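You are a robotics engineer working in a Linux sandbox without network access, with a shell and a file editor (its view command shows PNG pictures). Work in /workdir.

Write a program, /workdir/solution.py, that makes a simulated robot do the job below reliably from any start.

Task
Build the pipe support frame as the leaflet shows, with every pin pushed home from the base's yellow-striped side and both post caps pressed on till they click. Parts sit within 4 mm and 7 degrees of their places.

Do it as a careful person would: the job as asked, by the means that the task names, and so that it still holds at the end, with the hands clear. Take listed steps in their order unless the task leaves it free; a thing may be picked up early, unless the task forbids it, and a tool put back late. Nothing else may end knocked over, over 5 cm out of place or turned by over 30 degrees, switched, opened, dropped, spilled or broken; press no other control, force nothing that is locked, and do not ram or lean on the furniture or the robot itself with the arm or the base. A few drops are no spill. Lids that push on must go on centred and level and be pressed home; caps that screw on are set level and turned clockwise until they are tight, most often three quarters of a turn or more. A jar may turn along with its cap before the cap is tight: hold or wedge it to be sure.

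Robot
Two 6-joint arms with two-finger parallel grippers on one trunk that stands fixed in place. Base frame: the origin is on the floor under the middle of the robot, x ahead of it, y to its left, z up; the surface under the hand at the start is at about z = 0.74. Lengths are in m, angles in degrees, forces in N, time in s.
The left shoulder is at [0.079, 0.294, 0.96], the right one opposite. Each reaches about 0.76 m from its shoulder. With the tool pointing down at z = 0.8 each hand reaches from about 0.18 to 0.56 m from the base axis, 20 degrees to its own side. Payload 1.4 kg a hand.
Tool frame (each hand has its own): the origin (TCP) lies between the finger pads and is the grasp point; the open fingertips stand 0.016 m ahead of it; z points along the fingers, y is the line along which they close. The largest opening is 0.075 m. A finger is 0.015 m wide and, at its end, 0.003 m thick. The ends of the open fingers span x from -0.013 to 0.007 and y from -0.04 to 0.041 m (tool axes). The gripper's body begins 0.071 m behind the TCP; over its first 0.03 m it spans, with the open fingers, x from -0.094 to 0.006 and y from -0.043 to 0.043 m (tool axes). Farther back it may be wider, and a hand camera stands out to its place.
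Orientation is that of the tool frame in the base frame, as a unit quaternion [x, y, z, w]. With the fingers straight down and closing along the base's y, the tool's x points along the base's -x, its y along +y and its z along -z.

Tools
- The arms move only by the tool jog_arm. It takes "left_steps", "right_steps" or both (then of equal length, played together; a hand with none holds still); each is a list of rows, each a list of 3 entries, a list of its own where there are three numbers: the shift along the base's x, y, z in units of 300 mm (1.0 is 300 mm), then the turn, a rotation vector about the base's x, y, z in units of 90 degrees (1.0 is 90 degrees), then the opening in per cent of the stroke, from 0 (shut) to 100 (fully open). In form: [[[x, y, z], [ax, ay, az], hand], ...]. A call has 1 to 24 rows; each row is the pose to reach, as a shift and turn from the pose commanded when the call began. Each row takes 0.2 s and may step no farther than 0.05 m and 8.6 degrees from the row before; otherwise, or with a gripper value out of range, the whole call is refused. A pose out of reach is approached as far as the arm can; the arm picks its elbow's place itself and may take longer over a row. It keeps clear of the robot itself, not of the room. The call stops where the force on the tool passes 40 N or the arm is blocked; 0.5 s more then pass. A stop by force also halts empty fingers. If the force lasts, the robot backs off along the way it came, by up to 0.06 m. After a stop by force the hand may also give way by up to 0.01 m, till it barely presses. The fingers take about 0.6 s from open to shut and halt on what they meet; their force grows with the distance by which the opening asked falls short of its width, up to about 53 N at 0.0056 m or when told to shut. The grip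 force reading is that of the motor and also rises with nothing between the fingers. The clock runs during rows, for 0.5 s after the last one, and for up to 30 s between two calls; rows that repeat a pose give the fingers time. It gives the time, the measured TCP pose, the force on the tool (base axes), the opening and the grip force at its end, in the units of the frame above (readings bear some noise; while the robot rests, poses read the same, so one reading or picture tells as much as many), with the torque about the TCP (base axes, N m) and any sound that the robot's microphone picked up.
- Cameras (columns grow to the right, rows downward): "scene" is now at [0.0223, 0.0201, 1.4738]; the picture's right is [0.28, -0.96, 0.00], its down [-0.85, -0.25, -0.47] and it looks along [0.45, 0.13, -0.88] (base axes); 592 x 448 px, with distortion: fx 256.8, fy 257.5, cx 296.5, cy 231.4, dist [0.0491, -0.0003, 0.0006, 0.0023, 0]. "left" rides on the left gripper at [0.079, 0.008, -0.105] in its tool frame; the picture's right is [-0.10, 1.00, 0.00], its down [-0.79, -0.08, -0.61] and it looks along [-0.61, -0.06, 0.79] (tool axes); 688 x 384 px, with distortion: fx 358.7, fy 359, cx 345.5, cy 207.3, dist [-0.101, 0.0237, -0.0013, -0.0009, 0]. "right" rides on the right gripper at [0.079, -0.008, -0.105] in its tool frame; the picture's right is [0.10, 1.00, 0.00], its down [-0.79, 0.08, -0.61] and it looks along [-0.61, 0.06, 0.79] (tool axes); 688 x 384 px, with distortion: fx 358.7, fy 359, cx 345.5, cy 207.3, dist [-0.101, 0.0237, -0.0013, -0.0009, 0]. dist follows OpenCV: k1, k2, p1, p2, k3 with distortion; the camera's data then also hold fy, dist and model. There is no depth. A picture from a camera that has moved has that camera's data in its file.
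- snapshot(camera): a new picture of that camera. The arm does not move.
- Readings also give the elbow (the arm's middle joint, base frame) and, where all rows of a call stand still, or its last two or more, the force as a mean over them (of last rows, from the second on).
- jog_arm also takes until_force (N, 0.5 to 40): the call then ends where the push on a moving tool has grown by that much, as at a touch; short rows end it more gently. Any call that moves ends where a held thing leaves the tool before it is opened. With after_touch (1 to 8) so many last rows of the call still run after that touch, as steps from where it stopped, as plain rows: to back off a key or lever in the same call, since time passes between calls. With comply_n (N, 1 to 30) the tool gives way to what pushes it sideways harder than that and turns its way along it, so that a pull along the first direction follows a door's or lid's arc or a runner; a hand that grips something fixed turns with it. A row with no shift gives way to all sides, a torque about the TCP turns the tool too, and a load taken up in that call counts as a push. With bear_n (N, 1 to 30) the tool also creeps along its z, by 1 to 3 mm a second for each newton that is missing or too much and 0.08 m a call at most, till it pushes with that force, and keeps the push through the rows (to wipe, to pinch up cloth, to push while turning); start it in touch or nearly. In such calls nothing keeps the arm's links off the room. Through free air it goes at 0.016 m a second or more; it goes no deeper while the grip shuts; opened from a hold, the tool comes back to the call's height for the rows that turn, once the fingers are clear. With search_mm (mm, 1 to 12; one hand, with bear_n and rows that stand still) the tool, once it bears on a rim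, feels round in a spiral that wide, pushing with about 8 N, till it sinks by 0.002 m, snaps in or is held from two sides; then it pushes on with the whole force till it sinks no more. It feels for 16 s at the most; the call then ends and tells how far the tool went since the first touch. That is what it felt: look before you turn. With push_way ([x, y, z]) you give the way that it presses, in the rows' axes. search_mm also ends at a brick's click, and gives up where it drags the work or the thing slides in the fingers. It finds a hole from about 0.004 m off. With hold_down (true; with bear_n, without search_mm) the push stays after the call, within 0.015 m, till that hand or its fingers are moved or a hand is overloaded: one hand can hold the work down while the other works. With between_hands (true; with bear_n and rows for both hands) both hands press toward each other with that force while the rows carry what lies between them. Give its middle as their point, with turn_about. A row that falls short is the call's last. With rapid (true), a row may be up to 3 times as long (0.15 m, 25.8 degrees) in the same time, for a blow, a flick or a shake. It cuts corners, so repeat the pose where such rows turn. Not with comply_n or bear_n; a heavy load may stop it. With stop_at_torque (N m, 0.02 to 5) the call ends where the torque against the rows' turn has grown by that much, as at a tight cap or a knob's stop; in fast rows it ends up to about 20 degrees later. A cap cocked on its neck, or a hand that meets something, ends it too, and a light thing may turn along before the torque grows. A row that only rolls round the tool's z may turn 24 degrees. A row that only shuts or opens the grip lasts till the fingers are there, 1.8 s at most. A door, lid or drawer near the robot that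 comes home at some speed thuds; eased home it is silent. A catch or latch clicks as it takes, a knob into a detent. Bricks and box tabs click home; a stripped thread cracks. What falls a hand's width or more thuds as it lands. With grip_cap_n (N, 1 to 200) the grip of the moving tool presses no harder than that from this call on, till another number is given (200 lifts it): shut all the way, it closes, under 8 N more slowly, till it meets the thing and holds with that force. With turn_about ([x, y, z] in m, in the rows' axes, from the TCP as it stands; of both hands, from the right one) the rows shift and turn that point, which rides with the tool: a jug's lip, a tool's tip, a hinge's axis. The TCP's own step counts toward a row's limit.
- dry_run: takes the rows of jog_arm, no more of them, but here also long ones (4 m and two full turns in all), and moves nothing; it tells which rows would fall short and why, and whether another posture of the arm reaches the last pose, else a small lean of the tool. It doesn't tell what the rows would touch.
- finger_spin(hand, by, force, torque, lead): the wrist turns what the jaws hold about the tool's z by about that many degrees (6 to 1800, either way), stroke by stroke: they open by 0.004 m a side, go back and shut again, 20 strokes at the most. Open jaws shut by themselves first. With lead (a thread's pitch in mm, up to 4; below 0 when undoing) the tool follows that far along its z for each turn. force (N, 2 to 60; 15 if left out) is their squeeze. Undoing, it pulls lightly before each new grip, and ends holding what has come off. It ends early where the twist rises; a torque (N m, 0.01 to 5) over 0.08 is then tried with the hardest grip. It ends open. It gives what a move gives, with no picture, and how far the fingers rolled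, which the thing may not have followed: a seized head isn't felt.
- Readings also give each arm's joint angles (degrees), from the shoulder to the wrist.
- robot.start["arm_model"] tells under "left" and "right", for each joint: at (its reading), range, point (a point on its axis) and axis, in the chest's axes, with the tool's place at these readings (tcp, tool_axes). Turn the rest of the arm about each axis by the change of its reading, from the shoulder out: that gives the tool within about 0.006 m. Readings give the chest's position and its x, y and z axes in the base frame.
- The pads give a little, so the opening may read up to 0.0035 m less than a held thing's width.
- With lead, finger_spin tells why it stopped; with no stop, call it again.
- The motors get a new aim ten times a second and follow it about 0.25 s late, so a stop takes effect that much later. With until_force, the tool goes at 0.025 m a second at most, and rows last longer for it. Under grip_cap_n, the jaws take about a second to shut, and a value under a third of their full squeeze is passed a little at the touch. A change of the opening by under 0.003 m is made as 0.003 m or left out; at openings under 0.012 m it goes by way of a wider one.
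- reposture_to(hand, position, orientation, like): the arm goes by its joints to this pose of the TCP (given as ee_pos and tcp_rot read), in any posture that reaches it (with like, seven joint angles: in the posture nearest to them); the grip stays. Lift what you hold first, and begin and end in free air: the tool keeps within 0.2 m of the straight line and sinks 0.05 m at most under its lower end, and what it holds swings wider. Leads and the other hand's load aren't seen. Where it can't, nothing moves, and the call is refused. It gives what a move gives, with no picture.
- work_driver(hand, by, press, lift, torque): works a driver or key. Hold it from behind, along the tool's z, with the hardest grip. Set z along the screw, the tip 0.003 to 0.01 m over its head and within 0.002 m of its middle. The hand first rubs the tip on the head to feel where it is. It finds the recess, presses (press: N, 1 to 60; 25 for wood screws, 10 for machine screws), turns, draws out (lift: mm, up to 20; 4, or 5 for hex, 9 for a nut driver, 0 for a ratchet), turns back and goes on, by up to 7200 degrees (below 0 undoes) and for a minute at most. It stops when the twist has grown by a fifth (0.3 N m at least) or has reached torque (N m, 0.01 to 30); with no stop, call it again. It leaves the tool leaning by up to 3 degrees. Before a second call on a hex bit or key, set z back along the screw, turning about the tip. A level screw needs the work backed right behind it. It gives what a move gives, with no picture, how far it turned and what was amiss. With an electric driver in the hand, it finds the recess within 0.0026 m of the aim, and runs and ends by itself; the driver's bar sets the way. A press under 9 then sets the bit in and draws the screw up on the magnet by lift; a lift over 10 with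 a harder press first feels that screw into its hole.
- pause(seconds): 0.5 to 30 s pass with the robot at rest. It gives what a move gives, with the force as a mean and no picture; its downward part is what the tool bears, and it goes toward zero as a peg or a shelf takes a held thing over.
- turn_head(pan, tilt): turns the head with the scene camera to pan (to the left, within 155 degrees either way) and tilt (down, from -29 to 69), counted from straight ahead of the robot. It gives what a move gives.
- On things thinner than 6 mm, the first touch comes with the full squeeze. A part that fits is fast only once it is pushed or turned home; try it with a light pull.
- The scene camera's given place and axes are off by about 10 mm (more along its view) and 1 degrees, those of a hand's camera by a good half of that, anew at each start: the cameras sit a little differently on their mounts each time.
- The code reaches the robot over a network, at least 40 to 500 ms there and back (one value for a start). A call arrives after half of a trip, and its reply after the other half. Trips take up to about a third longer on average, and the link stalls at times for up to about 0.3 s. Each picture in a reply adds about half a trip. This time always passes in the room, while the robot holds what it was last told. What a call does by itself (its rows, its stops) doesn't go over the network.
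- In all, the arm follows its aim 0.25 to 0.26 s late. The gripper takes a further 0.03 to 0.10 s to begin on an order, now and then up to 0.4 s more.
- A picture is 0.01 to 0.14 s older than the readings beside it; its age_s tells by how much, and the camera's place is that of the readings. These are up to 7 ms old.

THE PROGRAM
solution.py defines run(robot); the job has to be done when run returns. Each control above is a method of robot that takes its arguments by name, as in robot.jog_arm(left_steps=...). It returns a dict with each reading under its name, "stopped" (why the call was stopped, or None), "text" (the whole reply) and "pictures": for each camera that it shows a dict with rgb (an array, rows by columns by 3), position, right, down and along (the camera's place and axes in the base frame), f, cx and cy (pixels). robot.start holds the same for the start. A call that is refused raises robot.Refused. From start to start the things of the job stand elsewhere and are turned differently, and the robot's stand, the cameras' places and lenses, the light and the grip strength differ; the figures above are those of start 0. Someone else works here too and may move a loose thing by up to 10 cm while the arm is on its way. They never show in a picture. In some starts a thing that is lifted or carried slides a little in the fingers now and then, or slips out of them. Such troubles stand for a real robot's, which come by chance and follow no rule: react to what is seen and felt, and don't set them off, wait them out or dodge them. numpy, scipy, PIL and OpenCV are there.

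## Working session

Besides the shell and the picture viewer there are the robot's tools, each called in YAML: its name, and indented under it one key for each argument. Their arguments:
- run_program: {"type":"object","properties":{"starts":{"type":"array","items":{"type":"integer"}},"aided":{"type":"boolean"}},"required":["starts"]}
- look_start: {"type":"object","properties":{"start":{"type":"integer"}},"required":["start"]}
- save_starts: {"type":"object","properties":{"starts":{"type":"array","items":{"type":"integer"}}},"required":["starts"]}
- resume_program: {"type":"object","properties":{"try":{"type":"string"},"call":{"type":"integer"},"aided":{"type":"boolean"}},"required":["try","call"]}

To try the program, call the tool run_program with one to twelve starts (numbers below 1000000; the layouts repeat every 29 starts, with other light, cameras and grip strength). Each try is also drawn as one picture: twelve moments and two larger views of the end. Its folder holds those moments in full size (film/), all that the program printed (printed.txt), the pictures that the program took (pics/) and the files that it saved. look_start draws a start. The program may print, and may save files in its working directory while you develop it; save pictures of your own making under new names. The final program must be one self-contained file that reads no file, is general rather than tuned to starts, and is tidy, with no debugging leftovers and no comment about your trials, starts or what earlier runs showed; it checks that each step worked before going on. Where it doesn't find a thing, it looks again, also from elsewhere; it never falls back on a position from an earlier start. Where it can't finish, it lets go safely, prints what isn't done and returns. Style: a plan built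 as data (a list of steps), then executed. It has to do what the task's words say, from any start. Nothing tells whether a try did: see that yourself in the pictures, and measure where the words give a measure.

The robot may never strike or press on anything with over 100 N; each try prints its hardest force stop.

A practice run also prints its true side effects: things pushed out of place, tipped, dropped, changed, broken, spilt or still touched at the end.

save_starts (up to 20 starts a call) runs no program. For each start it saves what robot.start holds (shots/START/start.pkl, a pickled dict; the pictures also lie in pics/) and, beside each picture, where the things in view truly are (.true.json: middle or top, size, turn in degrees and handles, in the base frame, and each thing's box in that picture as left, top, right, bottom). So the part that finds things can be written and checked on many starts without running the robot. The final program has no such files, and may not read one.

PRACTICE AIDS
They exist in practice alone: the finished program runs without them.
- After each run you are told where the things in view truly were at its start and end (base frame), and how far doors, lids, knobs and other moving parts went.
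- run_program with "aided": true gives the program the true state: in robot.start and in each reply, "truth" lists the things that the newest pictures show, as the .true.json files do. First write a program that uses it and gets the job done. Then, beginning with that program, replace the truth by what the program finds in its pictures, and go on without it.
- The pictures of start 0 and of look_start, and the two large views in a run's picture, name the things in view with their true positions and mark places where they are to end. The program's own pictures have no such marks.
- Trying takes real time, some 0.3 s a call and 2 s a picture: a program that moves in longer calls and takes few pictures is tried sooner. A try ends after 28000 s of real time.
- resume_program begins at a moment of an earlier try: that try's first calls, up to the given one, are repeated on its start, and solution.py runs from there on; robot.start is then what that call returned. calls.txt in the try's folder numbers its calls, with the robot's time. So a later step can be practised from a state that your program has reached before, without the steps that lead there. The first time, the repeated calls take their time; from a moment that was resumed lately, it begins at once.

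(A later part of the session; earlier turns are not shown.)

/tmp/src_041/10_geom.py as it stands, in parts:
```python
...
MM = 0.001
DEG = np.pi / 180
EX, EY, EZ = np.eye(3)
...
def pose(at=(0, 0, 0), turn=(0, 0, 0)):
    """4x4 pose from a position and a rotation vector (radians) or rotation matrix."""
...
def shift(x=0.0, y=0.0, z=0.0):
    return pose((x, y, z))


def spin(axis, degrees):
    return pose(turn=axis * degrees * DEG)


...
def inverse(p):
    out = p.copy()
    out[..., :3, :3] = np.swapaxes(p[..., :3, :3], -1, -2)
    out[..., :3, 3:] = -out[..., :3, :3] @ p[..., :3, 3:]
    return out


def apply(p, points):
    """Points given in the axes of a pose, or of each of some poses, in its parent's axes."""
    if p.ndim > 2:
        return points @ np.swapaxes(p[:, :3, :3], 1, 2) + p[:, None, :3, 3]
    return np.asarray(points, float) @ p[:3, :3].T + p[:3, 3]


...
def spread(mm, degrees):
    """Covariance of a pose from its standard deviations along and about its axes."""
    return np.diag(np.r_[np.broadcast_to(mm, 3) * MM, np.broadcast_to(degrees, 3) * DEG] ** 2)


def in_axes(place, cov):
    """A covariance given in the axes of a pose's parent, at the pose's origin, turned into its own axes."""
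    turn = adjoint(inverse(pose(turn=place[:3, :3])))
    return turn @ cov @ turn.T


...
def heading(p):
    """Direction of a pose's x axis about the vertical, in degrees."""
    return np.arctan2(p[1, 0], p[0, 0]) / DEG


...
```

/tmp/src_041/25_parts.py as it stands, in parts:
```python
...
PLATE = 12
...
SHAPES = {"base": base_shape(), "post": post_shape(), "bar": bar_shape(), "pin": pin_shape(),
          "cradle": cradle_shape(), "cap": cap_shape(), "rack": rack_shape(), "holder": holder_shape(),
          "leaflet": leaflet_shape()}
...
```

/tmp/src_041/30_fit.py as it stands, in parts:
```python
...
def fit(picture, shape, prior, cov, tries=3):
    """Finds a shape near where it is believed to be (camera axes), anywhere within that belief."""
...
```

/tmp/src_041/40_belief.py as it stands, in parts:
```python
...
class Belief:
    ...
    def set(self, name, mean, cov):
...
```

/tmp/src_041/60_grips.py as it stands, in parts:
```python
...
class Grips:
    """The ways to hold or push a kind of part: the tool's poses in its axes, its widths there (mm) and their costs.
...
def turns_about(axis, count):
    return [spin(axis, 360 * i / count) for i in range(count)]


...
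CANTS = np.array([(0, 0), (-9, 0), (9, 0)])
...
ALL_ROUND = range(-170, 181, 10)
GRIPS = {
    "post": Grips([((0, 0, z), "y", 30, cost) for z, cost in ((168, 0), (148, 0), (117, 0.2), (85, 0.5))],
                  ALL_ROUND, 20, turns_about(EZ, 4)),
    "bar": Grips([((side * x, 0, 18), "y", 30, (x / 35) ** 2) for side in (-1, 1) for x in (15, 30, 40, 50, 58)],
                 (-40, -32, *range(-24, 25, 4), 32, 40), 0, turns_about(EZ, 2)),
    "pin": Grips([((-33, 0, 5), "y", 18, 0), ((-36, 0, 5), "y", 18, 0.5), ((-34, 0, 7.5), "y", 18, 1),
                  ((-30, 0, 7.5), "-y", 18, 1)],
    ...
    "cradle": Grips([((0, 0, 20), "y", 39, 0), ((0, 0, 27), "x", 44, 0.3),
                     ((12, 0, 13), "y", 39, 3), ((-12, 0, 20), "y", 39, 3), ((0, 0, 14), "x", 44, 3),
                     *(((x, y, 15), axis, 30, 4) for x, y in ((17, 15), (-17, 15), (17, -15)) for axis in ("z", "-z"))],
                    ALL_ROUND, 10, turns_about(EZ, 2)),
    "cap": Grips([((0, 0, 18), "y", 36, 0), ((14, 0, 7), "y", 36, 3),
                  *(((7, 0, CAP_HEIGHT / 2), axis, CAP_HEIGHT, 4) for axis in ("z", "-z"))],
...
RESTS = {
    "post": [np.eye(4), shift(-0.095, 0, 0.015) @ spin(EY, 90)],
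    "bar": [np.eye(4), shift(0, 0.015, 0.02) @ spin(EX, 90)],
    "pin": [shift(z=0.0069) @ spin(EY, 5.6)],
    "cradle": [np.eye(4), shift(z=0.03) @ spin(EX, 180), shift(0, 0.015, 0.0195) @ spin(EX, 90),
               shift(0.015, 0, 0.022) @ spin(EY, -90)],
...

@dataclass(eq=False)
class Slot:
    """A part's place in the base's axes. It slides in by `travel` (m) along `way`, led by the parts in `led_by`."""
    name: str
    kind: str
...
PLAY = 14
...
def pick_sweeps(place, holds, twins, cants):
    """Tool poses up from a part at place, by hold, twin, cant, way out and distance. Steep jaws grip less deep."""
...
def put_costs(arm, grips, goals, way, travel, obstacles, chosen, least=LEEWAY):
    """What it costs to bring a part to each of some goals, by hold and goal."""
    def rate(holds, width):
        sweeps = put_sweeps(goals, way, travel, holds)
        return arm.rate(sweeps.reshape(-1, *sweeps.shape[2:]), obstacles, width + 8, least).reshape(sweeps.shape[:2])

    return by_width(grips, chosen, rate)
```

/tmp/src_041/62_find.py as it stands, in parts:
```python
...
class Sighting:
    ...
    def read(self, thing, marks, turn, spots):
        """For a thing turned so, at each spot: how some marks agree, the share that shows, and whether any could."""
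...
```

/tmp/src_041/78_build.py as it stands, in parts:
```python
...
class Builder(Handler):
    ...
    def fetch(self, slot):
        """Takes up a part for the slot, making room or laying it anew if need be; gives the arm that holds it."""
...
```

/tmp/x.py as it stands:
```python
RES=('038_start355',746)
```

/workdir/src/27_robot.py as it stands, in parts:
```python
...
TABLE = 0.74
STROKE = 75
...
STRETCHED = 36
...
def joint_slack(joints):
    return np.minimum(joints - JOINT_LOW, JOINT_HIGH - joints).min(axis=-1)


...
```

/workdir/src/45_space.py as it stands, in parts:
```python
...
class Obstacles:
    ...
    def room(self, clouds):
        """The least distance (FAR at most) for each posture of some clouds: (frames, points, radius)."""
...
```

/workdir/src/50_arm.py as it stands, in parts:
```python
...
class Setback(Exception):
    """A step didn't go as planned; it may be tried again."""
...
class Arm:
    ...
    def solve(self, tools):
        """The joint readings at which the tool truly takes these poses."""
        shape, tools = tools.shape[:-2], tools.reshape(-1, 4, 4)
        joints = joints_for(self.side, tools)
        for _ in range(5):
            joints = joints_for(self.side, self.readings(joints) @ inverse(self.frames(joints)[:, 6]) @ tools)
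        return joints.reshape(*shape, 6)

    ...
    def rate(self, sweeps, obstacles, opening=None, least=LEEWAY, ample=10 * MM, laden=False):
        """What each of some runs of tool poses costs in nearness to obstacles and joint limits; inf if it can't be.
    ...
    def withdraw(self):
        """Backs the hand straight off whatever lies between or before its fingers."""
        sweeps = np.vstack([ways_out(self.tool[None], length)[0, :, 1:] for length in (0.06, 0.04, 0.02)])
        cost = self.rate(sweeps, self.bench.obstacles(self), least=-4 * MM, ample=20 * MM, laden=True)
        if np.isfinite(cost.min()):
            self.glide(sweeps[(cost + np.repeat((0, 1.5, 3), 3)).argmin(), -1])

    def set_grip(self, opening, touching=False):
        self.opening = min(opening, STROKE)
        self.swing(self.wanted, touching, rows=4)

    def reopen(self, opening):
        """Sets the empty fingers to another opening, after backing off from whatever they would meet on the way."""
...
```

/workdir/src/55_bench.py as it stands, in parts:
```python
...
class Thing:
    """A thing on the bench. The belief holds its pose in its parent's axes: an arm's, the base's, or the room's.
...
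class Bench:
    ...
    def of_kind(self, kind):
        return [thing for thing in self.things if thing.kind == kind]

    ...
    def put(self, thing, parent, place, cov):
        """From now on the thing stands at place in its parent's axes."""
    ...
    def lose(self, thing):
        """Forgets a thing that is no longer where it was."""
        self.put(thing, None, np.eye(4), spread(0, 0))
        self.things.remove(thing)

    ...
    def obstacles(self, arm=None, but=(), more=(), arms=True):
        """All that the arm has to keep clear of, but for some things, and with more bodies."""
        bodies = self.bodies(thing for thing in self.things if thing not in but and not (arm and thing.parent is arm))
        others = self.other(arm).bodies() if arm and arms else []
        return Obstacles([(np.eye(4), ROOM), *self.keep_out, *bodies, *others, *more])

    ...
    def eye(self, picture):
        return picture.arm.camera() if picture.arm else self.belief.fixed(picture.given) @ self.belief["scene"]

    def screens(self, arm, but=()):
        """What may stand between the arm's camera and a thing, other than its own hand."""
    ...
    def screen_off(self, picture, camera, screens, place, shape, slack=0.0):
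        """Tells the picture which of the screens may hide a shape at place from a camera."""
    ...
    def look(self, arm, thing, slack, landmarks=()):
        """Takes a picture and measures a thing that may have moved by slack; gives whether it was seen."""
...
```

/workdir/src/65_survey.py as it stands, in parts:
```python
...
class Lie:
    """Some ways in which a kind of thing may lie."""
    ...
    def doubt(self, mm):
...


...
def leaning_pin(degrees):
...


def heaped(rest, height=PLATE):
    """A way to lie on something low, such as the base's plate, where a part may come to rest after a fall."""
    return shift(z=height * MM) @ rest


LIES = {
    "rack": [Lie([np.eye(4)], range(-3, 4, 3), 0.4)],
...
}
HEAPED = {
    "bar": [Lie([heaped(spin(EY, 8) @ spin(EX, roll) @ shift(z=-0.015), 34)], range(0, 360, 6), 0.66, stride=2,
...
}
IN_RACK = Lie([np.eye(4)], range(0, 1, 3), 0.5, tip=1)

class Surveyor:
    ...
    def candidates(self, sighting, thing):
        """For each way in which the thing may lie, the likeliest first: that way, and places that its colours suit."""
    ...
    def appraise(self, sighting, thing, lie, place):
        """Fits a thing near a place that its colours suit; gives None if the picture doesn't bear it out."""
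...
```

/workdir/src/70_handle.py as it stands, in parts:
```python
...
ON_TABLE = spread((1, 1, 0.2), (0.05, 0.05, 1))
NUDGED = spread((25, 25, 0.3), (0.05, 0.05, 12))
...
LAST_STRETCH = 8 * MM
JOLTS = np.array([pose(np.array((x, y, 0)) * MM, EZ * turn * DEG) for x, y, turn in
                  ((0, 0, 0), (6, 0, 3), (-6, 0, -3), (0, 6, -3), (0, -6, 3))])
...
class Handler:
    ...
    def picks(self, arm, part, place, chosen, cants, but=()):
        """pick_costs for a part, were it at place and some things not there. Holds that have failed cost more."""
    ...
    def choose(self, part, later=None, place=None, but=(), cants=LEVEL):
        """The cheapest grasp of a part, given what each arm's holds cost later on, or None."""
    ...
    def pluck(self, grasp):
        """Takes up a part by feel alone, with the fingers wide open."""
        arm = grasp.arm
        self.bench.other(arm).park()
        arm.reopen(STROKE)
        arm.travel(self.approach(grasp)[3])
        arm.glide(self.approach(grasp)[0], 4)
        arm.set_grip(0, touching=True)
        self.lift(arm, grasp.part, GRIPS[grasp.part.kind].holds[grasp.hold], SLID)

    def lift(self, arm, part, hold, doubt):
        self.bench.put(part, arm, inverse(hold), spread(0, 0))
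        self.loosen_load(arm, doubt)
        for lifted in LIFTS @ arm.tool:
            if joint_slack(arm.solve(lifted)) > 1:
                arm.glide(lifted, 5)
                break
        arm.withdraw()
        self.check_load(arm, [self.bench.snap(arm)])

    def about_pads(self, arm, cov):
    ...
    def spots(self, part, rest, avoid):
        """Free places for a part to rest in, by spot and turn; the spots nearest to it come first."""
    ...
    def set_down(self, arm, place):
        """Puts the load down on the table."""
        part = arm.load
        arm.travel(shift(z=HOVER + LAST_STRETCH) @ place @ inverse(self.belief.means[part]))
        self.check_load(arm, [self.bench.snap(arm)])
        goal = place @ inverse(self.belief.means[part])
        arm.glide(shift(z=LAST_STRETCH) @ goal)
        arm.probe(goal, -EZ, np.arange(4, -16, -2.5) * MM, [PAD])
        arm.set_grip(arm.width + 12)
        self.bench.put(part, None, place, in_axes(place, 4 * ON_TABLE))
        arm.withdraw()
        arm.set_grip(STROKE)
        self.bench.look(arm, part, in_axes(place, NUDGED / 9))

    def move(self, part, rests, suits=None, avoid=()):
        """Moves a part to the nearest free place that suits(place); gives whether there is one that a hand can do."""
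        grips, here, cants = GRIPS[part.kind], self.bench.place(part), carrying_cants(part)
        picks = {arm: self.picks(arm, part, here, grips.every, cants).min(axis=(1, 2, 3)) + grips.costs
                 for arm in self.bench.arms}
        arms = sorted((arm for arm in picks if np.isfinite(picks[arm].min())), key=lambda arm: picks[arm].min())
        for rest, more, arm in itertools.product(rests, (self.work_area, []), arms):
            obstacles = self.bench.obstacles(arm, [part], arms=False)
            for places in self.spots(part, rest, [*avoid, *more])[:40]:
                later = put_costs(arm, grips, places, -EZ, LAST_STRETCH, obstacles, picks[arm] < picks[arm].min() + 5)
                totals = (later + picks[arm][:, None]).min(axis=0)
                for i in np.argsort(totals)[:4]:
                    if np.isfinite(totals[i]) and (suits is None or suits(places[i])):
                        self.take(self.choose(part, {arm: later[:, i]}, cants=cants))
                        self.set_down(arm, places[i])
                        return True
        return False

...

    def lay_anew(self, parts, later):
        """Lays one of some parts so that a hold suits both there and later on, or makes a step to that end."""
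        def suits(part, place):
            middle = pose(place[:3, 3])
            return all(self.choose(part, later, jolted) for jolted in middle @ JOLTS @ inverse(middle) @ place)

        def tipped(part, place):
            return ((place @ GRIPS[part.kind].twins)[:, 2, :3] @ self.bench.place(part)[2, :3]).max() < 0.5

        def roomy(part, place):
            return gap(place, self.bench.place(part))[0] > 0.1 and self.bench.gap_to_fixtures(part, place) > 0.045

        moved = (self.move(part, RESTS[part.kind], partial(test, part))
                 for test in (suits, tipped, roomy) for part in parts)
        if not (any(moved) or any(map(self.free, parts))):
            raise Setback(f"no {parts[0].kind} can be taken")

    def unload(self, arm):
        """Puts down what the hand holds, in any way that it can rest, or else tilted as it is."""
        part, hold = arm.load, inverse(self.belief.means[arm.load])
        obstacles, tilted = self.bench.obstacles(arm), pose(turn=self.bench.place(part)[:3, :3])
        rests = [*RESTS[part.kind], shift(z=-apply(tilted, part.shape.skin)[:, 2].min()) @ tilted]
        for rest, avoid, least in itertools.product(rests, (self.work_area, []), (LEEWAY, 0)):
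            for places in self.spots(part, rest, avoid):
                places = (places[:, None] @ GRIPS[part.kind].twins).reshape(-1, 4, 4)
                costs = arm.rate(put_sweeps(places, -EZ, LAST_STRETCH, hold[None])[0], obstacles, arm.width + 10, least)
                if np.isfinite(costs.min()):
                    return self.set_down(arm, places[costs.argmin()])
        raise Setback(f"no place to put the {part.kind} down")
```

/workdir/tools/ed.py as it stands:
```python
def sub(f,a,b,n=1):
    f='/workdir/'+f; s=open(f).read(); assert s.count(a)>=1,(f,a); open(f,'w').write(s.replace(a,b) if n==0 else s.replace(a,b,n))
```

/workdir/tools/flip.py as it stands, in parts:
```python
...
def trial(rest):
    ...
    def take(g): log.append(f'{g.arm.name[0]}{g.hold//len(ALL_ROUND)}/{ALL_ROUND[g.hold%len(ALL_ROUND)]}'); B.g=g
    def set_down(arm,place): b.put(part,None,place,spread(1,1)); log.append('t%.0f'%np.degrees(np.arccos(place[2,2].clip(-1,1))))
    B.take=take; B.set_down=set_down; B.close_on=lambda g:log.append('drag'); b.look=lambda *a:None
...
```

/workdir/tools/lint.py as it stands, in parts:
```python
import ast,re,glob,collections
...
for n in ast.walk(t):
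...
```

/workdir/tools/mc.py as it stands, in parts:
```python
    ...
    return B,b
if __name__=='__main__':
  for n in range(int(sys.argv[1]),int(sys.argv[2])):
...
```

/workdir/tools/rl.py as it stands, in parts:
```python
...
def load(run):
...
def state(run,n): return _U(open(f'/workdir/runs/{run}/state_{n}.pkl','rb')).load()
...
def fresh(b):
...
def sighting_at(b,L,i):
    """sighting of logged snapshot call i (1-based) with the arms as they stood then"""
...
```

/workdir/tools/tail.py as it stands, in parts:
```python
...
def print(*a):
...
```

```bash
cd /workdir; cat > /tmp/b.py <<'E'
exec(open('tools/rl.py').read())
L=load('042_start377')
for i in (1200,1204):
    b,loc=state('042_start377',1257)
    sv,s=sighting_at(b,L,i); th=Thing('bar'); print([(t.kind,(b.bench.place(t)[:3,3]*1000).round().tolist()) for t in b.bench.things if t.loose])
    for lie,places in sv.candidates(s,th):
        if lie.tip<10: continue
        for place in places:
            camera=s.camera; picture=s.picture
            sight = place[:3, 3] - camera[:3, 3]
            cov = lie.doubt(3 * lie.stride) + block_diag(np.outer(sight, sight) / 80 ** 2, spread(0, (0.7, 0.7, 0))[3:, 3:])
            b.bench.screen_off(picture, camera, b.bench.screens(picture.arm, [th]), place, th.shape, 20)
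            f=fit(picture, th.shape, inverse(camera) @ place, in_axes(place, cov))
            print(i,(apply(place,EZ*.015)*1000).round(),round(heading(place)),round(place[2,1],1), 'sup %.2f n %d'%(f.support,f.points), np.round(s.rate(th,camera@f.place),2).tolist())
E
tools/py /tmp/b.py 2>&1 | grep -v Deprec | head -50
```

```text
[('cap', [299.0, -76.0, 740.0]), ('cap', [514.0, 415.0, 739.0]), ('cradle', [597.0, -194.0, 740.0])]
1200 [ 640. -216.  774.] 36 0.0 sup 0.47 n 184 [0.12, 0.5]
1200 [ 640. -224.  774.] 42 0.0 sup 0.71 n 63 [0.5, 0.92]
1200 [ 640. -224.  774.] 30 0.0 sup 0.62 n 136 [0.22, 0.47]
1200 [ 648. -208.  774.] 42 0.0 sup 0.38 n 124 [0.21, 0.93]
1200 [848. -32. 774.] 48 0.0 sup 0.66 n 79 [0.98, 0.98]
1200 [ 648. -200.  774.] 36 0.0 sup 0.36 n 226 [0.57, 0.62]
1200 [ 640. -168.  774.] 30 -0.7 sup 0.37 n 290 [0.39, 0.75]
1200 [ 640. -160.  774.] 24 -0.7 sup 0.26 n 317 [0.37, 0.66]
1200 [ 648. -152.  774.] 30 -0.7 sup 0.40 n 290 [0.48, 0.92]
1200 [ 632. -176.  774.] 24 -0.7 sup 0.30 n 251 [0.79, 0.68]
1200 [ 688. -112.  774.] -174 -0.7 sup 0.26 n 390 [0.63, 0.65]
1200 [ 640. -176.  774.] -102 -0.7 sup 0.25 n 182 [0.45, 0.58]
1200 [ 632. -160.  774.] 24 0.7 sup 0.24 n 309 [0.77, 0.69]
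1200 [ 680. -136.  774.] -168 0.7 sup 0.25 n 325 [0.6, 0.55]
1200 [ 640. -168.  774.] 30 0.7 sup 0.27 n 319 [0.37, 0.75]
1200 [ 648. -152.  774.] 30 0.7 sup 0.19 n 367 [0.39, 0.84]
1200 [ 640. -144.  774.] 24 0.7 sup 0.28 n 294 [0.47, 0.82]
1200 [ 688. -144.  774.] -162 0.7 sup 0.43 n 288 [0.66, 0.78]
1200 [ 616. -120.  774.] 48 1.0 sup 0.31 n 77 [0.36, 0.75]
1200 [848. -24. 774.] 48 1.0 sup 0.55 n 61 [1.0, 1.0]
1200 [ 632. -104.  774.] 48 1.0 sup 0.57 n 40 [0.71, 1.0]
1200 [ 752. -144.  774.] -150 1.0 sup 0.25 n 254 [0.36, 1.0]
1200 [848. -40. 774.] 42 1.0 sup 0.53 n 61 [1.0, 1.0]
1200 [ 608. -120.  774.] 54 1.0 sup 0.35 n 198 [0.45, 0.75]
[('cap', [299.0, -76.0, 740.0]), ('cap', [514.0, 415.0, 739.0]), ('cradle', [597.0, -194.0, 740.0])]
1204 [ 632. -256.  774.] -24 0.0 sup 0.68 n 193 [0.54, 0.79]
1204 [ 624. -240.  774.] -18 0.0 sup 0.69 n 107 [0.52, 0.96]
1204 [ 616. -224.  774.] -12 0.0 sup 0.66 n 87 [0.62, 0.92]
1204 [ 624. -264.  774.] -18 0.0 sup 0.67 n 89 [0.64, 1.0]
1204 [ 624. -272.  774.] -12 0.0 sup 0.65 n 107 [0.49, 1.0]
1204 [ 616. -240.  774.] -12 0.0 sup 0.59 n 100 [0.45, 1.0]
1204 [ 632. -240.  774.] -12 -0.7 sup 0.25 n 189 [0.39, 0.73]
1204 [ 616. -264.  774.] -42 -0.7 sup 0.47 n 161 [-0.41, 1.0]
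1204 [ 648. -248.  774.] -12 -0.7 sup 0.30 n 210 [0.44, 0.77]
1204 [ 632. -248.  774.] -36 -0.7 sup 0.34 n 234 [0.58, 0.9]
1204 [ 632. -240.  774.] -6 -0.7 sup 0.24 n 106 [-0.03, 1.0]
1204 [ 624. -224.  774.] -6 -0.7 sup 0.25 n 145 [0.56, 0.68]
1204 [ 648. -280.  774.] -12 0.7 sup 0.23 n 190 [-0.56, 0.66]
1204 [ 640. -184.  774.] 18 0.7 sup 0.31 n 189 [0.61, 0.62]
1204 [ 640. -192.  774.] 24 0.7 sup 0.37 n 207 [0.73, 0.53]
1204 [ 648. -176.  774.] 12 0.7 sup 0.36 n 112 [0.8, 0.58]
1204 [ 632. -280.  774.] -12 0.7 sup 0.40 n 100 [0.5, 0.95]
1204 [ 640. -192.  774.] 12 0.7 sup 0.49 n 198 [0.68, 0.73]
1204 [ 640. -200.  774.] -6 1.0 sup 0.31 n 261 [0.29, 0.65]
1204 [ 664. -232.  774.] 78 1.0 sup 0.51 n 145 [0.7, 0.44]
1204 [ 664. -232.  774.] 84 1.0 sup 0.41 n 150 [0.37, 0.41]
1204 [ 640. -168.  774.] 12 1.0 sup 0.60 n 75 [0.67, 0.65]
1204 [ 664. -176.  774.] 12 1.0 sup 0.45 n 39 [0.57, 0.94]
1204 [ 664. -184.  774.] 18 1.0 sup 0.36 n 151 [0.59, 0.71]
```

```bash
cd /workdir; cat > /tmp/e.py <<'E'
import sys; sys.path.insert(0,'tools')
from ed import sub
s=open('src/65_survey.py').read()
a=s.index('HEAPED = {'); z=s.index('IN_RACK = ')
s=s[:a]+'''HEAPED = {"bar": heaped([spin(EY, 6) @ rest for rest in RESTS["bar"]], 6, 0.66, 250, stride=2),
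          "cradle": heaped(RESTS["cradle"], 15, 0.68, 90),
          "cap": heaped(RESTS["cap"], 15, 0.85, 90),
          "pin": heaped([RESTS["pin"][0], leaning_pin(-15)], 10, 0.65, 90)}
'''+s[z:]
a=s.index('def heaped('); z=s.index('LIES = {')
s=s[:a]+'''def heaped(rests, yaw_step, support, edges, stride=1):
    """The ways to lie wholly or partly on something low, such as the base's plate, as a part may after a fall."""
    return [Lie([shift(z=PLATE * MM) @ rest], range(0, 360, yaw_step), support, stride, tip=8, tries=10, edges=edges)
            for rest in rests]


'''+s[z:]
open('src/65_survey.py','w').write(s)
E
tools/py /tmp/e.py; tools/build.sh; cat > /tmp/c.py <<'E'
# false positives of heaped lies: look for an extra thing in pictures of peer_at
exec(open('tools/rl.py').read())
import re,time
from collections import Counter
tot=Counter()
for run,n,a,z in (('042_start373',1000,1002,1052),('042_start377',1257,1195,1258),('042_start376',532,533,545)):
  L=load(run)
  for i in range(a,z):
    if L['calls'][i-1][0]!='snapshot' or L['calls'][i-1][1]['camera']=='scene': continue
    b,loc=state(run,n)
    for arm in b.bench.arms:
        if arm.load: b.bench.lose(arm.load)
    sv,s=sighting_at(b,L,i)
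    for kind in sys.argv[1:]:
        th=Thing(kind); t0=time.time(); F=[]
        for lie,places in sv.candidates(s,th):
            if lie.tip==8 and lie.tries==10: F+=[f for p in places if (f:=sv.appraise(s,th,lie,p))]
        tot[kind]+=time.time()-t0; tot['n']+=1
        if F:
            f=max(F,key=lambda f:f.worth); print(run,i,kind,((s.camera@f.found.place)[:3,3]*1000).round(),'sup %.2f n %d sure %d'%(f.found.support,f.found.points,f.sure),flush=True)
print(tot)
E
(tools/py /tmp/c.py bar cap > /tmp/c1.txt 2>&1 &  tools/py /tmp/c.py cradle pin > /tmp/c2.txt 2>&1; wait); cat /tmp/c1.txt /tmp/c2.txt | grep -v Deprec
```

```text
042_start376 543 bar [523.  33. 742.] sup 0.84 n 280 sure 1
Counter({'cap': 169.63674306869507, 'bar': 128.40991306304932, 'n': 88})
042_start373 1005 cradle [387.  99. 775.] sup 0.89 n 133 sure 1
042_start373 1007 cradle [386. 100. 777.] sup 0.95 n 120 sure 1
042_start373 1009 cradle [386. 100. 778.] sup 0.96 n 132 sure 1
042_start373 1011 cradle [386.  99. 777.] sup 0.89 n 132 sure 1
042_start373 1024 cradle [388.  99. 775.] sup 0.89 n 103 sure 1
042_start373 1026 cradle [388. 101. 777.] sup 0.89 n 165 sure 1
042_start373 1029 cradle [387.  99. 776.] sup 0.86 n 164 sure 1
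Counter({'cradle': 110.27630424499512, 'n': 88, 'pin': 70.70011711120605})
```

```bash
cd /workdir; cat > /tmp/b.py <<'E'
exec(open('tools/rl.py').read())
import time
B,loc=state('042_start373',1000); b=B.bench; fresh(B)
part=b.of_kind('cradle')[0]; g=GRIPS['cradle']; n=len(ALL_ROUND)
for xy in ((.613,-.421),(.51,-.40),(.25,-.1),(.3,0.05),(.25,.35),(.45,.35)):
  for yaw in (0,45,90,135):
    P=shift(*xy,TABLE)@spin(EZ,yaw)@RESTS['cradle'][1]; out=[]
    for arm in b.arms:
        pk=B.picks(arm,part,P,g.every,CANTS).min(axis=(1,2,3))+g.costs
        if not np.isfinite(pk).any(): continue
        pl=np.array([shift(*xy,TABLE)@t@r for r in RESTS['cradle'][2:] for t in turns_about(EZ,8)])
        pc=put_costs(arm,g,pl,-EZ,LAST_STRETCH,b.obstacles(arm,[part],arms=False),np.isfinite(pk)).min(axis=1)
        f=np.flatnonzero(np.isfinite(pk)); out.append((arm.name[0],round(float(pk.min()),1),{int(s):[ALL_ROUND[i%n] for i in f if i//n==s] for s in set(f//n)} if xy[0]>.5 else '',[(int(i//n),ALL_ROUND[i%n],round(float(pk[i]),1)) for i in np.flatnonzero(np.isfinite(pc))]))
    print(xy,yaw,out)
E
tools/py /tmp/b.py 2>&1 | grep -v Deprec | cut -c1-260
```

```text
(0.613, -0.421) 0 [('r', 6.4, {2: [-160, -150, -140, -130]}, [(2, -130, 6.6)])]
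(0.613, -0.421) 45 [('r', 6.6, {2: [-160, -150, -140, -130], 4: [-160, -150, -140, -130]}, [(2, -130, 6.6)])]
(0.613, -0.421) 90 [('r', 7.0, {2: [180], 4: [-160, -150, -140, -130]}, [])]
(0.613, -0.421) 135 [('r', 6.4, {2: [-160, -150, -140], 4: [-150, -140, -130, 150, 160]}, [])]
(0.51, -0.4) 0 [('r', 5.5, {2: [-170, -160, -150, -140, 170, 180], 4: [-170, -160, -150, -140, 150, 160, 170, 180]}, [])]
(0.51, -0.4) 45 [('r', 5.5, {2: [-170, -160, -150, -140, -130, 150, 160, 170, 180], 4: [-170, -160, -150, 180]}, [(2, -130, 6.6)])]
(0.51, -0.4) 90 [('r', 5.5, {2: [-170, -160, -150, -140, 150, 160, 170, 180], 4: [-170, -160, -150, -140, 180]}, [])]
(0.51, -0.4) 135 [('r', 5.5, {2: [-170, -160, -150, 170, 180], 4: [-170, -160, -150, -140, -130, 150, 160, 170, 180]}, [])]
(0.25, -0.1) 0 [('l', 5.5, '', []), ('r', 5.7, '', [])]
(0.25, -0.1) 45 [('l', 5.5, '', []), ('r', 5.5, '', [])]
(0.25, -0.1) 90 [('l', 5.5, '', []), ('r', 5.5, '', [(2, -130, 6.6)])]
(0.25, -0.1) 135 [('l', 5.6, '', []), ('r', 5.5, '', [])]
(0.3, 0.05) 0 [('l', 5.7, '', []), ('r', 5.9, '', [])]
(0.3, 0.05) 45 [('l', 5.5, '', []), ('r', 5.5, '', [])]
(0.3, 0.05) 90 [('l', 5.5, '', []), ('r', 5.5, '', [])]
(0.3, 0.05) 135 [('l', 5.7, '', []), ('r', 5.5, '', [])]
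(0.25, 0.35) 0 [('l', 5.5, '', []), ('r', 8.0, '', [])]
(0.25, 0.35) 45 [('l', 5.5, '', [])]
(0.25, 0.35) 90 [('l', 5.5, '', [(2, -130, 7.8)]), ('r', 6.6, '', [])]
(0.25, 0.35) 135 [('l', 5.5, '', [])]
(0.45, 0.35) 0 [('l', 5.5, '', [])]
(0.45, 0.35) 45 [('l', 5.5, '', [])]
(0.45, 0.35) 90 [('l', 5.5, '', [])]
(0.45, 0.35) 135 [('l', 5.5, '', [])]
```

```bash
cd /workdir; cat > /tmp/e.py <<'E'
import sys; sys.path.insert(0,'tools')
from ed import sub
sub('src/60_grips.py','((12, 0, 13), "y", 39, 3)','((12, 0, 5), "y", 39, 3)')
sub('src/60_grips.py','''Grips([((0, 0, 18), "y", 36, 0), ((14, 0, 7), "y", 36, 3),''','''Grips([((0, 0, 18), "y", 36, 0), ((14, 0, 7), "y", 36, 3), ((9, 0, 24), "y", 36, 4),''')
E
tools/py /tmp/e.py; tools/build.sh; cat > tools/fetch.py <<'E'
# offline: fetch for the next slot from a state dump: fetch.py RUN n
import sys; sys.path.insert(0,'tools')
from scn import *
def mock(B):
    b=B.bench; log=[]
    for a in b.arms:
        if a.load: b.lose(a.load)
        a.joints=a.command=a.solve(a.parking); a.width=75
    def take(g): log.append(f'{g.part.kind} {g.arm.name[0]}{g.hold//len(ALL_ROUND)}/{ALL_ROUND[g.hold%len(ALL_ROUND)]}'); B.g=g
    def set_down(arm,place): b.put(B.g.part,None,place,spread(1,1)); log.append('-> %s t%.0f'%((place[:2,3]*1000).round(),np.degrees(np.arccos(place[2,2].clip(-1,1)))))
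    B.take=take; B.set_down=set_down; B.close_on=lambda g:log.append('drag'); b.look=lambda *a:None
    for a in b.arms: a.glide=a.set_grip=lambda *a,**k:None; a.withdraw=lambda:None
    return log
def go(B,slot=None):
    log=mock(B); t=time.time(); slot=slot or [s for s in B.slots if not s.part][0]
    try: B.fetch(slot)
    except Setback as e: log.append('FAIL '+str(e))
    print(slot.kind,*log,'%.0fs'%(time.time()-t),flush=True)
if __name__=='__main__': go(state(sys.argv[1],int(sys.argv[2]))[0])
E
(tools/py tools/fetch.py 042_start373 1000; tools/py tools/fetch.py 042_start374 896;tools/py tools/flip.py 1 cap) 2>&1 | grep -v Deprec > /tmp/c1.txt & tools/py tools/flip.py 1 cradle 2>&1 | grep -v Deprec > /tmp/c2.txt; wait; cat /tmp/c1.txt /tmp/c2.txt | cut -c1-150
```

```text
cradle cradle r2/-160 -> [ 510. -400.] t180 cradle r2/-160 -> [ 610. -420.] t180 cradle r2/-160 -> [ 510. -400.] t180 cradle r2/-160 -> [ 610. -420.] 
cradle FAIL no cradle can be taken 4s
cap 1 [455. 374.] l1/180 t180 l1/-130 t90 l0/100 9s
cap 1 [233. 193.] l1/-130 t90 l0/100 5s
cap 1 [ 314. -259.] r1/-130 t90 r0/70 4s
cap 1 [349. -54.] r1/-130 t90 r0/60 4s
cap 1 [238. -14.] l1/-130 t90 r0/90 6s
cap 1 [249.  90.] r1/-130 t90 l0/100 6s
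cap 1 [288. 254.] l1/-130 t90 l0/100 5s
cap 1 [ 582. -324.] r1/-150 t180 r1/-130 t90 r0/90 7s
cap 2 [ 315. -434.] r0/-100 t90 r0/60 3s
cap 2 [604. 309.] FAIL no cap can be taken 5s
cap 2 [ 339. -503.] r0/80 0s
cap 2 [549. 280.] l0/-120 t90 l0/100 3s
cap 2 [323.  77.] r0/90 0s
cap 2 [ 651. -360.] FAIL no cap can be taken 4s
cap 2 [242. 114.] l0/-110 t90 r0/90 5s
cap 2 [594. 305.] l3/-40 t90 l0/100 2s
cradle 1 [455. 374.] l2/-130 t90 l3/60 4s
cradle 1 [233. 193.] l2/160 t180 l2/160 t180 r2/-130 t90 r3/60 21s
cradle 1 [ 314. -259.] r2/-130 t90 r3/60 5s
cradle 1 [349. -54.] r2/-140 t180 l2/-130 t90 l3/60 16s
cradle 1 [ 457. -393.] r2/-130 t90 r3/60 4s
cradle 1 [238. -14.] l2/170 t180 l2/170 t180 r2/-130 t90 r3/60 31s
cradle 1 [249.  90.] r2/-130 t90 r3/50 6s
cradle 1 [288. 254.] l2/-130 t90 l3/50 5s
cradle 2 [ 596. -319.] r1/-60 t90 r1/90 2s
cradle 2 [614. 292.] l1/-90 t90 l1/100 2s
cradle 2 [ 358. -503.] r1/-100 t90 r1/90 4s
cradle 2 [536. 266.] l1/100 0s
cradle 2 [333.  93.] l1/70 0s
cradle 2 [ 662. -376.] r5/-140 t90 r1/90 1s
cradle 2 [239. 133.] l6/-10 t90 l1/80 4s
cradle 2 [613. 307.] l1/-70 t90 l1/100 2s
cradle 3 [ 609. -456.] r7/150 t90 r1/90 2s
cradle 3 [ 290. -141.] r3/50 0s
cradle 3 [ 209. -251.] r3/50 0s
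cradle 3 [258.  93.] r3/70 0s
cradle 3 [ 678. -261.] r6/-50 t90 r3/50 2s
cradle 3 [ 255. -278.] r3/50 0s
cradle 3 [ 530. -371.] r6/-30 t90 r1/90 3s
cradle 3 [399. 116.] l7/150 t90 l1/70 4s
```

```bash
cd /workdir; cat > /tmp/e.py <<'E'
import sys; sys.path.insert(0,'tools')
from ed import sub
s=open('src/70_handle.py').read()
a=s.index('    def lay_anew('); z=s.index('    def unload(')
s=s[:a]+'''    def suits(self, part, later, place):
        """Whether a part that is put down at about place can be taken with a hold that will do later on."""
        middle = pose(place[:3, 3])
        return all(self.choose(part, later, jolted) for jolted in middle @ JOLTS @ inverse(middle) @ place)

    def righter_rests(self, part):
        """The ways to rest that are more upright than the way a part lies."""
        return [rest for rest in RESTS[part.kind] if rest[2, 2] > self.bench.place(part)[2, 2] + 0.5]

    def ready_to_right(self, part):
        """Moves a part to where a hand can take it so as to lay it more upright; gives whether it has."""
        grips = GRIPS[part.kind]
        places = [place for rest in self.righter_rests(part) for turned in self.spots(part, rest, [])[:40:6]
                  for place in turned]
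        if not places:
            return False
        later = {arm: put_costs(arm, grips, np.array(places), -EZ, LAST_STRETCH,
                                self.bench.obstacles(arm, [part], arms=False), grips.every).min(axis=1)
                 for arm in self.bench.arms}
        return self.move(part, RESTS[part.kind], partial(self.suits, part, later))

    def lay_anew(self, parts, later):
        """Lays one of some parts so that a hold suits both there and later on, or makes a step to that end."""
        remedies = (lambda part: self.move(part, RESTS[part.kind], partial(self.suits, part, later)),
                    lambda part: self.move(part, self.righter_rests(part)), self.ready_to_right, self.free)
        if not any(remedy(part) for remedy in remedies for part in parts):
            raise Setback(f"no {parts[0].kind} can be taken")

'''+s[z:]
open('src/70_handle.py','w').write(s)
sub('src/70_handle.py','for i in np.argsort(totals)[:4]:','for i in np.argsort(totals):')
E
tools/py /tmp/e.py; tools/build.sh; (tools/py tools/fetch.py 042_start373 1000; tools/py tools/flip.py 1 cap) 2>&1 | grep -v Deprec > /tmp/c1.txt & tools/py tools/flip.py 1 cradle 2>&1 | grep -v Deprec > /tmp/c2.txt; wait; cat /tmp/c1.txt /tmp/c2.txt | cut -c1-150 | grep -v "[lr][0-9]/[0-9]* [01]s"
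cat > /tmp/b.py <<'E'
exec(open('tools/rl.py').read())
B,loc=state('042_start374',896); b=B.bench; fresh(B)
part=b.of_kind('cradle')[-1] if b.of_kind('cradle')[-1].loose else b.of_kind('cradle')[0]; g=GRIPS['cradle']; n=len(ALL_ROUND); P=b.place(part)
sw=pick_sweeps(P,g.holds,g.twins,CANTS)
for arm in b.arms:
    obs=b.obstacles(arm,arms=False); R=[]
    for idx in np.ndindex(sw.shape[:4]):
        t=sw[idx]
        if t[0,2,2]>-.3 or abs(t[0,2,1])>.5: continue
        j=arm.solve(t)
        if joint_slack(j).min()<3 or j[:,2].min()<STRETCHED: continue
        R.append((round(arm.room(obs,j,g.widths[idx[0]]+PLAY,False).min()*1000,1),idx[0]//n,ALL_ROUND[idx[0]%n],*idx[1:]))
    print(arm.name,len(R),sorted(R)[::-1][:6])
E
tools/py /tmp/b.py 2>&1 | grep -v Deprec | sed 's/np.float64//g'
```

```text
cradle cradle r2/-160 -> [ 610. -420.] t180 cradle r2/-130 -> [ 599. -431.] t90 cradle r7/140 -> [ 439. -449.] t90 cradle r1/80 16s
cap 1 [455. 374.] l1/180 t180 l1/-130 t90 l0/100 11s
cap 1 [233. 193.] l1/-130 t90 l0/100 5s
cap 1 [ 314. -259.] r1/-130 t90 r0/70 5s
cap 1 [349. -54.] r1/-130 t90 r0/60 4s
cap 1 [238. -14.] l1/-130 t90 r0/90 6s
cap 1 [249.  90.] r1/-130 t90 l0/100 6s
cap 1 [288. 254.] l1/-130 t90 l0/100 5s
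cap 1 [ 582. -324.] r1/-160 t180 r1/-130 t90 r0/90 8s
cap 2 [ 315. -434.] r0/-100 t90 r0/60 4s
cap 2 [604. 309.] FAIL no cap can be taken 5s
cap 2 [549. 280.] l0/-80 t90 l0/100 3s
cap 2 [ 651. -360.] FAIL no cap can be taken 3s
cap 2 [242. 114.] l0/-120 t90 l0/100 5s
cap 2 [594. 305.] l3/-40 t90 l0/100 2s
cradle 1 [455. 374.] l2/-130 t90 l3/60 5s
cradle 1 [233. 193.] l2/160 t180 r2/-130 t90 r3/60 21s
cradle 1 [ 314. -259.] r2/-130 t90 r3/60 5s
cradle 1 [349. -54.] r2/-140 t180 l2/-130 t90 l3/60 19s
cradle 1 [ 457. -393.] r2/-130 t90 r3/60 4s
cradle 1 [238. -14.] l2/170 t180 l2/-130 t90 l3/50 23s
cradle 1 [249.  90.] r2/-130 t90 r3/50 7s
cradle 1 [288. 254.] l2/-130 t90 l3/50 5s
cradle 2 [ 596. -319.] r1/-60 t90 r1/90 3s
cradle 2 [614. 292.] l1/-90 t90 l1/100 2s
cradle 2 [ 358. -503.] r1/-100 t90 r1/90 3s
cradle 2 [239. 133.] l6/-10 t90 l1/80 4s
cradle 2 [613. 307.] l1/-70 t90 l1/100 2s
cradle 3 [ 609. -456.] r7/150 t90 r1/90 2s
cradle 3 [ 678. -261.] r6/-50 t90 r3/50 2s
cradle 3 [ 530. -371.] r6/-30 t90 r1/90 2s
cradle 3 [399. 116.] l7/150 t90 l1/70 4s
left 134 [((-17.2), 2, -150, 0, 1, 1), ((-18.5), 2, -150, 0, 1, 2), ((-18.9), 2, -150, 0, 2, 2), ((-18.9), 2, -150, 0, 2, 1), ((-19.5), 2, -150, 0, 2, 0), ((-19.5), 2, -150, 0, 1, 0)]
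right 536 [((-2.8), 4, -170, 1, 2, 2), ((-2.8), 4, -170, 1, 2, 1), ((-2.8), 4, -170, 1, 2, 0), ((-3.0), 4, -140, 1, 0, 2), ((-3.0), 4, -140, 1, 0, 1), ((-3.0), 4, -140, 1, 0, 0)]
```

```bash
cd /workdir; cat > /tmp/e.py <<'E'
import sys; sys.path.insert(0,'tools')
from ed import sub
sub('src/60_grips.py','''((0, 0, 14), "x", 44, 3),
''','''((0, 0, 14), "x", 44, 3),
                     ((0, 15, 5), "x", 44, 4), ((0, -15, 5), "x", 44, 4),
''')
E
tools/py /tmp/e.py; tools/build.sh; tools/py tools/fetch.py 042_start374 896 2>&1 | grep -v Deprec; tools/py /tmp/b.py 2>&1 | grep -v Deprec | sed 's/np.float64//g'; cat tools/res.py
```

```text
cradle cradle r6/-140 -> [ 570. -100.] t180 cradle r5/-130 -> [ 490. -315.] t90 cradle r1/80 17s
left 134 [((-17.2), 2, -150, 0, 1, 1), ((-18.5), 2, -150, 0, 1, 2), ((-18.9), 2, -150, 0, 2, 2), ((-18.9), 2, -150, 0, 2, 1), ((-19.5), 2, -150, 0, 2, 0), ((-19.5), 2, -150, 0, 1, 0)]
right 673 [((5.1), 5, 180, 1, 2, 2), ((5.0), 5, -170, 1, 2, 2), ((5.0), 5, -170, 1, 2, 1), ((5.0), 5, -170, 1, 2, 0), ((4.9), 6, -170, 1, 2, 2), ((4.9), 6, -170, 1, 2, 1)]

# ---- resume from a dumped state: RES=(run, n) set in a file after this one
class _U(pickle.Unpickler):
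    def persistent_load(s,i):
        if i.startswith('S:'): return SHAPES[i[2:]]
        if i.startswith('C:'): return globals()[i[2:]]
        return (lambda p:np.ones(p.shape[:-1],bool)) if i=='lambda' else None
def revive(robot):
    builder,_=_U(open(f'/workdir/runs/{RES[0]}/state_{RES[1]}.pkl','rb')).load()
    bench=builder.bench; bench.robot=robot; BENCH.append(bench); BUILDER.append(builder)
    import json
    sv=Surveyor(bench)
    for c,arm in (('scene',None),('left',bench.arms[0]),('right',bench.arms[1])):
        d=f'/workdir/runs/{RES[0]}/pics/000_{c}'
        sv.casts[arm]=colour_cast(Picture(dict(json.load(open(d+'.json')),rgb=cv2.imread(d+'.png')[...,::-1]),arm))
    return builder,sv
def go_on(robot):
    builder,sv=revive(robot); plan=make_plan(builder,sv); setbacks=(Setback,robot.Refused)
    first=next((5+i for i,s in enumerate(builder.slots) if not s.part),5+len(builder.slots))
    builder.let_go(); sv.look_round()
    for index,step in enumerate(plan[first:RES[2] if len(RES)>2 else None],first):
        if not attempt(step,setbacks):
            attempt(plan[-1],setbacks); print('Not done: '+step.name); return
    print('The frame is built.')
_run=go_on
```

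```bash
cd /workdir; echo "RES=('042_start373',1000,16)" > /tmp/x.py; tools/dv tools/res.py /tmp/x.py; tools/py tools/lint.py
```

```text
once []
```

resume_program:
  try: "042_start373"
  call: 1000

```text
start 373: the program ran to its end; ended at 1956 s after 214 calls; force stops 0; side effects: none; picture: runs/043_start373/film.png
truly, at the start (base frame, m): frame base middle [0.414, -0.013, 0.768], turned -98.0 degrees; frame post middle [0.59, 0.273, 0.835], turned -175.0 degrees; frame pin middle [0.338, 0.332, 0.763], turned -90.0 degrees; frame pin middle [0.338, 0.28, 0.763], turned -90.0 degrees; frame pin middle [0.338, 0.228, 0.763], turned -90.0 degrees; frame crossbar middle [0.202, 0.285, 0.755], turned -99.0 degrees; pipe cradle middle [0.228, 0.103, 0.755], turned -54.0 degrees; frame post middle [0.303, 0.059, 0.835], turned 137.0 degrees; frame pin middle [0.338, -0.268, 0.763], turned -90.0 degrees; frame pin middle [0.338, -0.32, 0.763], turned -90.0 degrees; frame pin middle [0.338, -0.372, 0.763], turned -90.0 degrees; frame crossbar middle [0.227, -0.297, 0.755], turned 94.0 degrees; pipe cradle middle [0.423, -0.42, 0.755], turned 97.0 degrees; post cap middle [0.574, 0.334, 0.751], turned -1.0 degrees; post cap middle [0.341, -0.204, 0.751], turned -72.0 degrees; leaflet middle [0.644, -0.098, 0.873], turned -88.0 degrees
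truly, at the end (base frame, m): frame base middle [0.442, -0.051, 0.768], turned -82.0 degrees; frame post middle [0.455, -0.15, 0.847], turned 98.0 degrees; frame pin middle [0.422, 0.046, 0.887], turned -92.0 degrees; frame pin middle [0.421, 0.047, 0.816], turned -83.0 degrees; frame pin middle [0.416, 0.047, 0.782], turned -92.0 degrees; frame crossbar middle [0.442, -0.051, 0.836], turned -83.0 degrees; pipe cradle middle [0.385, 0.101, 0.761], turned -134.0 degrees; frame post middle [0.429, 0.048, 0.847], turned 98.0 degrees; frame pin middle [0.443, -0.152, 0.782], turned -74.0 degrees; frame pin middle [0.447, -0.151, 0.887], turned -80.0 degrees; frame pin middle [0.448, -0.152, 0.816], turned -82.0 degrees; frame crossbar middle [0.39, -0.256, 0.761], turned 114.0 degrees; pipe cradle middle [0.443, -0.051, 0.854], turned -83.0 degrees; post cap middle [0.574, 0.334, 0.751], turned -1.0 degrees; post cap middle [0.318, -0.218, 0.751], turned -79.0 degrees; lock bolt middle [0.262, 0.544, 0.772], turned -90.0 degrees
[199] upper crossbar: no bar can be taken
[214] Not done: upper crossbar
cpu 29 calls 214
```

```bash
cd /workdir; tools/py tools/flip.py 1 bar 2>&1 | grep -v Deprec | cut -c1-150
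```

```text
bar 1 [302. 248.] FAIL no bar can be taken 1s
bar 1 [ 596. -319.] FAIL no bar can be taken 0s
bar 1 [ 320. -416.] FAIL no bar can be taken 0s
bar 1 [614. 292.] FAIL no bar can be taken 1s
bar 1 [613. 307.] FAIL no bar can be taken 0s
bar 1 [ 282. -161.] FAIL no bar can be taken 0s
bar 1 [ 269. -262.] FAIL no bar can be taken 1s
bar 1 [ 256. -316.] FAIL no bar can be taken 1s
```

```bash
cd /workdir; cat > /tmp/e.py <<'E'
import sys; sys.path.insert(0,'tools')
from ed import sub
sub('src/60_grips.py','''    "bar": Grips([((side * x, 0, 18), "y", 30, (x / 35) ** 2) for side in (-1, 1) for x in (15, 30, 40, 50, 58)],
                 (-40, -32, *range(-24, 25, 4), 32, 40), 0, turns_about(EZ, 2)),
''','''    "bar": Grips([*(((side * x, 0, 18), "y", 30, (x / 35) ** 2) for side in (-1, 1) for x in (15, 30, 40, 50, 58)),
                  *(((x, 11, 15), "-z", 30, 8 + (x / 35) ** 2) for x in (-35, 0, 35))],
                 (-40, -32, *range(-24, 25, 4), 32, 40), 0,
                 [turn @ flip for turn in turns_about(EZ, 2) for flip in (np.eye(4), shift(z=0.03) @ spin(EX, 180))]),
''')
sub('src/60_grips.py','''

@dataclass(eq=False)
class Slot:''','''# Poses from which a part that is let go falls upright.
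TEETERS = {"bar": [shift(z=0.02 * np.sin(38 * DEG)) @ spin(EX, 38)]}


def at_rest(kind, place):
    """Where a part ends up that is let go at place: it rolls over its lowest point into the nearest rest."""
    up = max(((rest @ twin)[2, :3] for rest in RESTS[kind] for twin in GRIPS[kind].twins), key=place[2, :3].dot)
    lowest = min(apply(place, SHAPES[kind].skin), key=EZ.dot)
    return pose(lowest, Rotation.align_vectors([EZ], [place[:3, :3] @ up])[0].as_matrix()) @ pose(-lowest) @ place


@dataclass(eq=False)
class Slot:''')
sub('src/70_handle.py','''        arm.set_grip(STROKE)
        self.bench.look(arm, part, in_axes(place, NUDGED / 9))
''','''        arm.reopen(STROKE)
        self.find_again(arm, part, at_rest(part.kind, place))

    def find_again(self, arm, part, place):
        """Measures a part that has been left at about place."""
        self.bench.put(part, None, place, in_axes(place, 4 * ON_TABLE))
        self.bench.look(arm, part, in_axes(place, NUDGED / 9))
''')
sub('src/70_handle.py','''            arm.withdraw()
            self.bench.look(arm, part, in_axes(place, NUDGED / 9))
''','''            arm.withdraw()
            self.find_again(arm, part, place)
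''')
sub('src/70_handle.py','''        """The ways to rest that are more upright than the way a part lies."""
        return [rest for rest in RESTS[part.kind] if rest[2, 2] > self.bench.place(part)[2, 2] + 0.5]
''','''        """The ways to put a part down that are more upright than the way it lies."""
        rests = RESTS[part.kind] + TEETERS.get(part.kind, [])
        return [rest for rest in rests if rest[2, 2] > self.bench.place(part)[2, 2] + 0.5]
''')
E
tools/py /tmp/e.py; tools/build.sh; grep -n "twins" src/*.py | cut -c1-170; sed -i 's/def set_down(arm,place): b.put(part,None,place,spread(1,1))/def set_down(arm,place): b.put(part,None,at_rest(kind,place),spread(1,1))/' tools/flip.py; sed -i 's/b.put(B.g.part,None,place,/b.put(B.g.part,None,at_rest(B.g.part.kind,place),/' tools/fetch.py; sed -i "s/{g.hold\/\/len(ALL_ROUND)}\/{ALL_ROUND\[g.hold%len(ALL_ROUND)\]}/{g.hold}/" tools/flip.py; tools/py tools/flip.py 1 bar 2>&1 | grep -v Deprec | cut -c1-150; ls runs/043_start373/*.pkl;  tools/py tools/fetch.py 043_start373 199 2>&1 | grep -v Deprec
```

```text
src/60_grips.py:15:    about that axis. The twins are the turns that leave the part looking the same.
src/60_grips.py:18:    def __init__(self, spots, leans, best_lean, twins, contact=PAD):
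src/60_grips.py:23:        self.twins, self.every = np.array(twins), np.ones(len(ways), bool)
src/60_grips.py:78:    up = max(((rest @ twin)[2, :3] for rest in RESTS[kind] for twin in GRIPS[kind].twins), key=place[2, :3].dot)
src/60_grips.py:155:def pick_sweeps(place, holds, twins, cants):
src/60_grips.py:157:    tools = place @ twins @ holds[:, None]
src/60_grips.py:170:        sweeps = pick_sweeps(place, holds, grips.twins, cants)
src/60_grips.py:173:        live = (np.abs(jaws[..., 1]) < (0.3 if len(grips.twins) > 4 else 0.72)) & (jaws[..., 2] < 0.1)
src/70_handle.py:50:        costs, tools = pick_costs(arm, grips, place, obstacles, chosen, cants), grips.twins @ grips.holds[:, None]
src/70_handle.py:69:        sweeps = pick_sweeps(self.bench.place(grasp.part), grips.holds[[grasp.hold]], grips.twins, grasp.cants)
src/70_handle.py:111:        part.tried.append((arm, grips.twins[grasp.twin] @ grips.holds[grasp.hold]))
src/70_handle.py:317:                places = (places[:, None] @ GRIPS[part.kind].twins).reshape(-1, 4, 4)
src/78_build.py:77:                total += min((put_costs(arm, grips, goal @ grips.twins, way, slot.travel, obstacles, grips.costs < 1.8)
src/78_build.py:81:                goals = goal @ pushes.twins
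src/78_build.py:124:        return {arm: put_costs(arm, grips, self.goal(slot) @ grips.twins, self.way(slot), slot.travel,
src/78_build.py:136:        goal = self.goal(slot) @ grips.twins[costs[arm][hold].argmin()]
src/78_build.py:167:        twins, hold = GRIPS[slot.kind].twins, inverse(self.belief.means[arm.load])
src/78_build.py:168:        sweeps = put_sweeps(self.goal(slot) @ twins, self.way(slot), slot.travel, hold[None])[0]
src/78_build.py:172:        return twins[(cost + 0.3 * np.abs(sweeps[:, 0, 2, 1])).argmin()]
src/78_build.py:318:        homes = pose(way * short) @ place @ pushes.twins
bar 1 [302. 248.] l198 0s
bar 1 [ 596. -319.] r172 0s
bar 1 [ 320. -416.] r172 0s
bar 1 [614. 292.] l200 0s
bar 1 [613. 307.] l201 0s
bar 1 [ 282. -161.] l198 0s
bar 1 [ 269. -262.] l202 0s
bar 1 [ 256. -316.] l203 0s
runs/043_start373/log.pkl
runs/043_start373/state_199.pkl
runs/043_start373/state_202.pkl
runs/043_start373/state_204.pkl
runs/043_start373/state_206.pkl
runs/043_start373/state_208.pkl
runs/043_start373/state_210.pkl
runs/043_start373/state_212.pkl
runs/043_start373/state_214.pkl
bar bar r5/150 -> [ 235. -260.] t90 bar l5/50 2s
```

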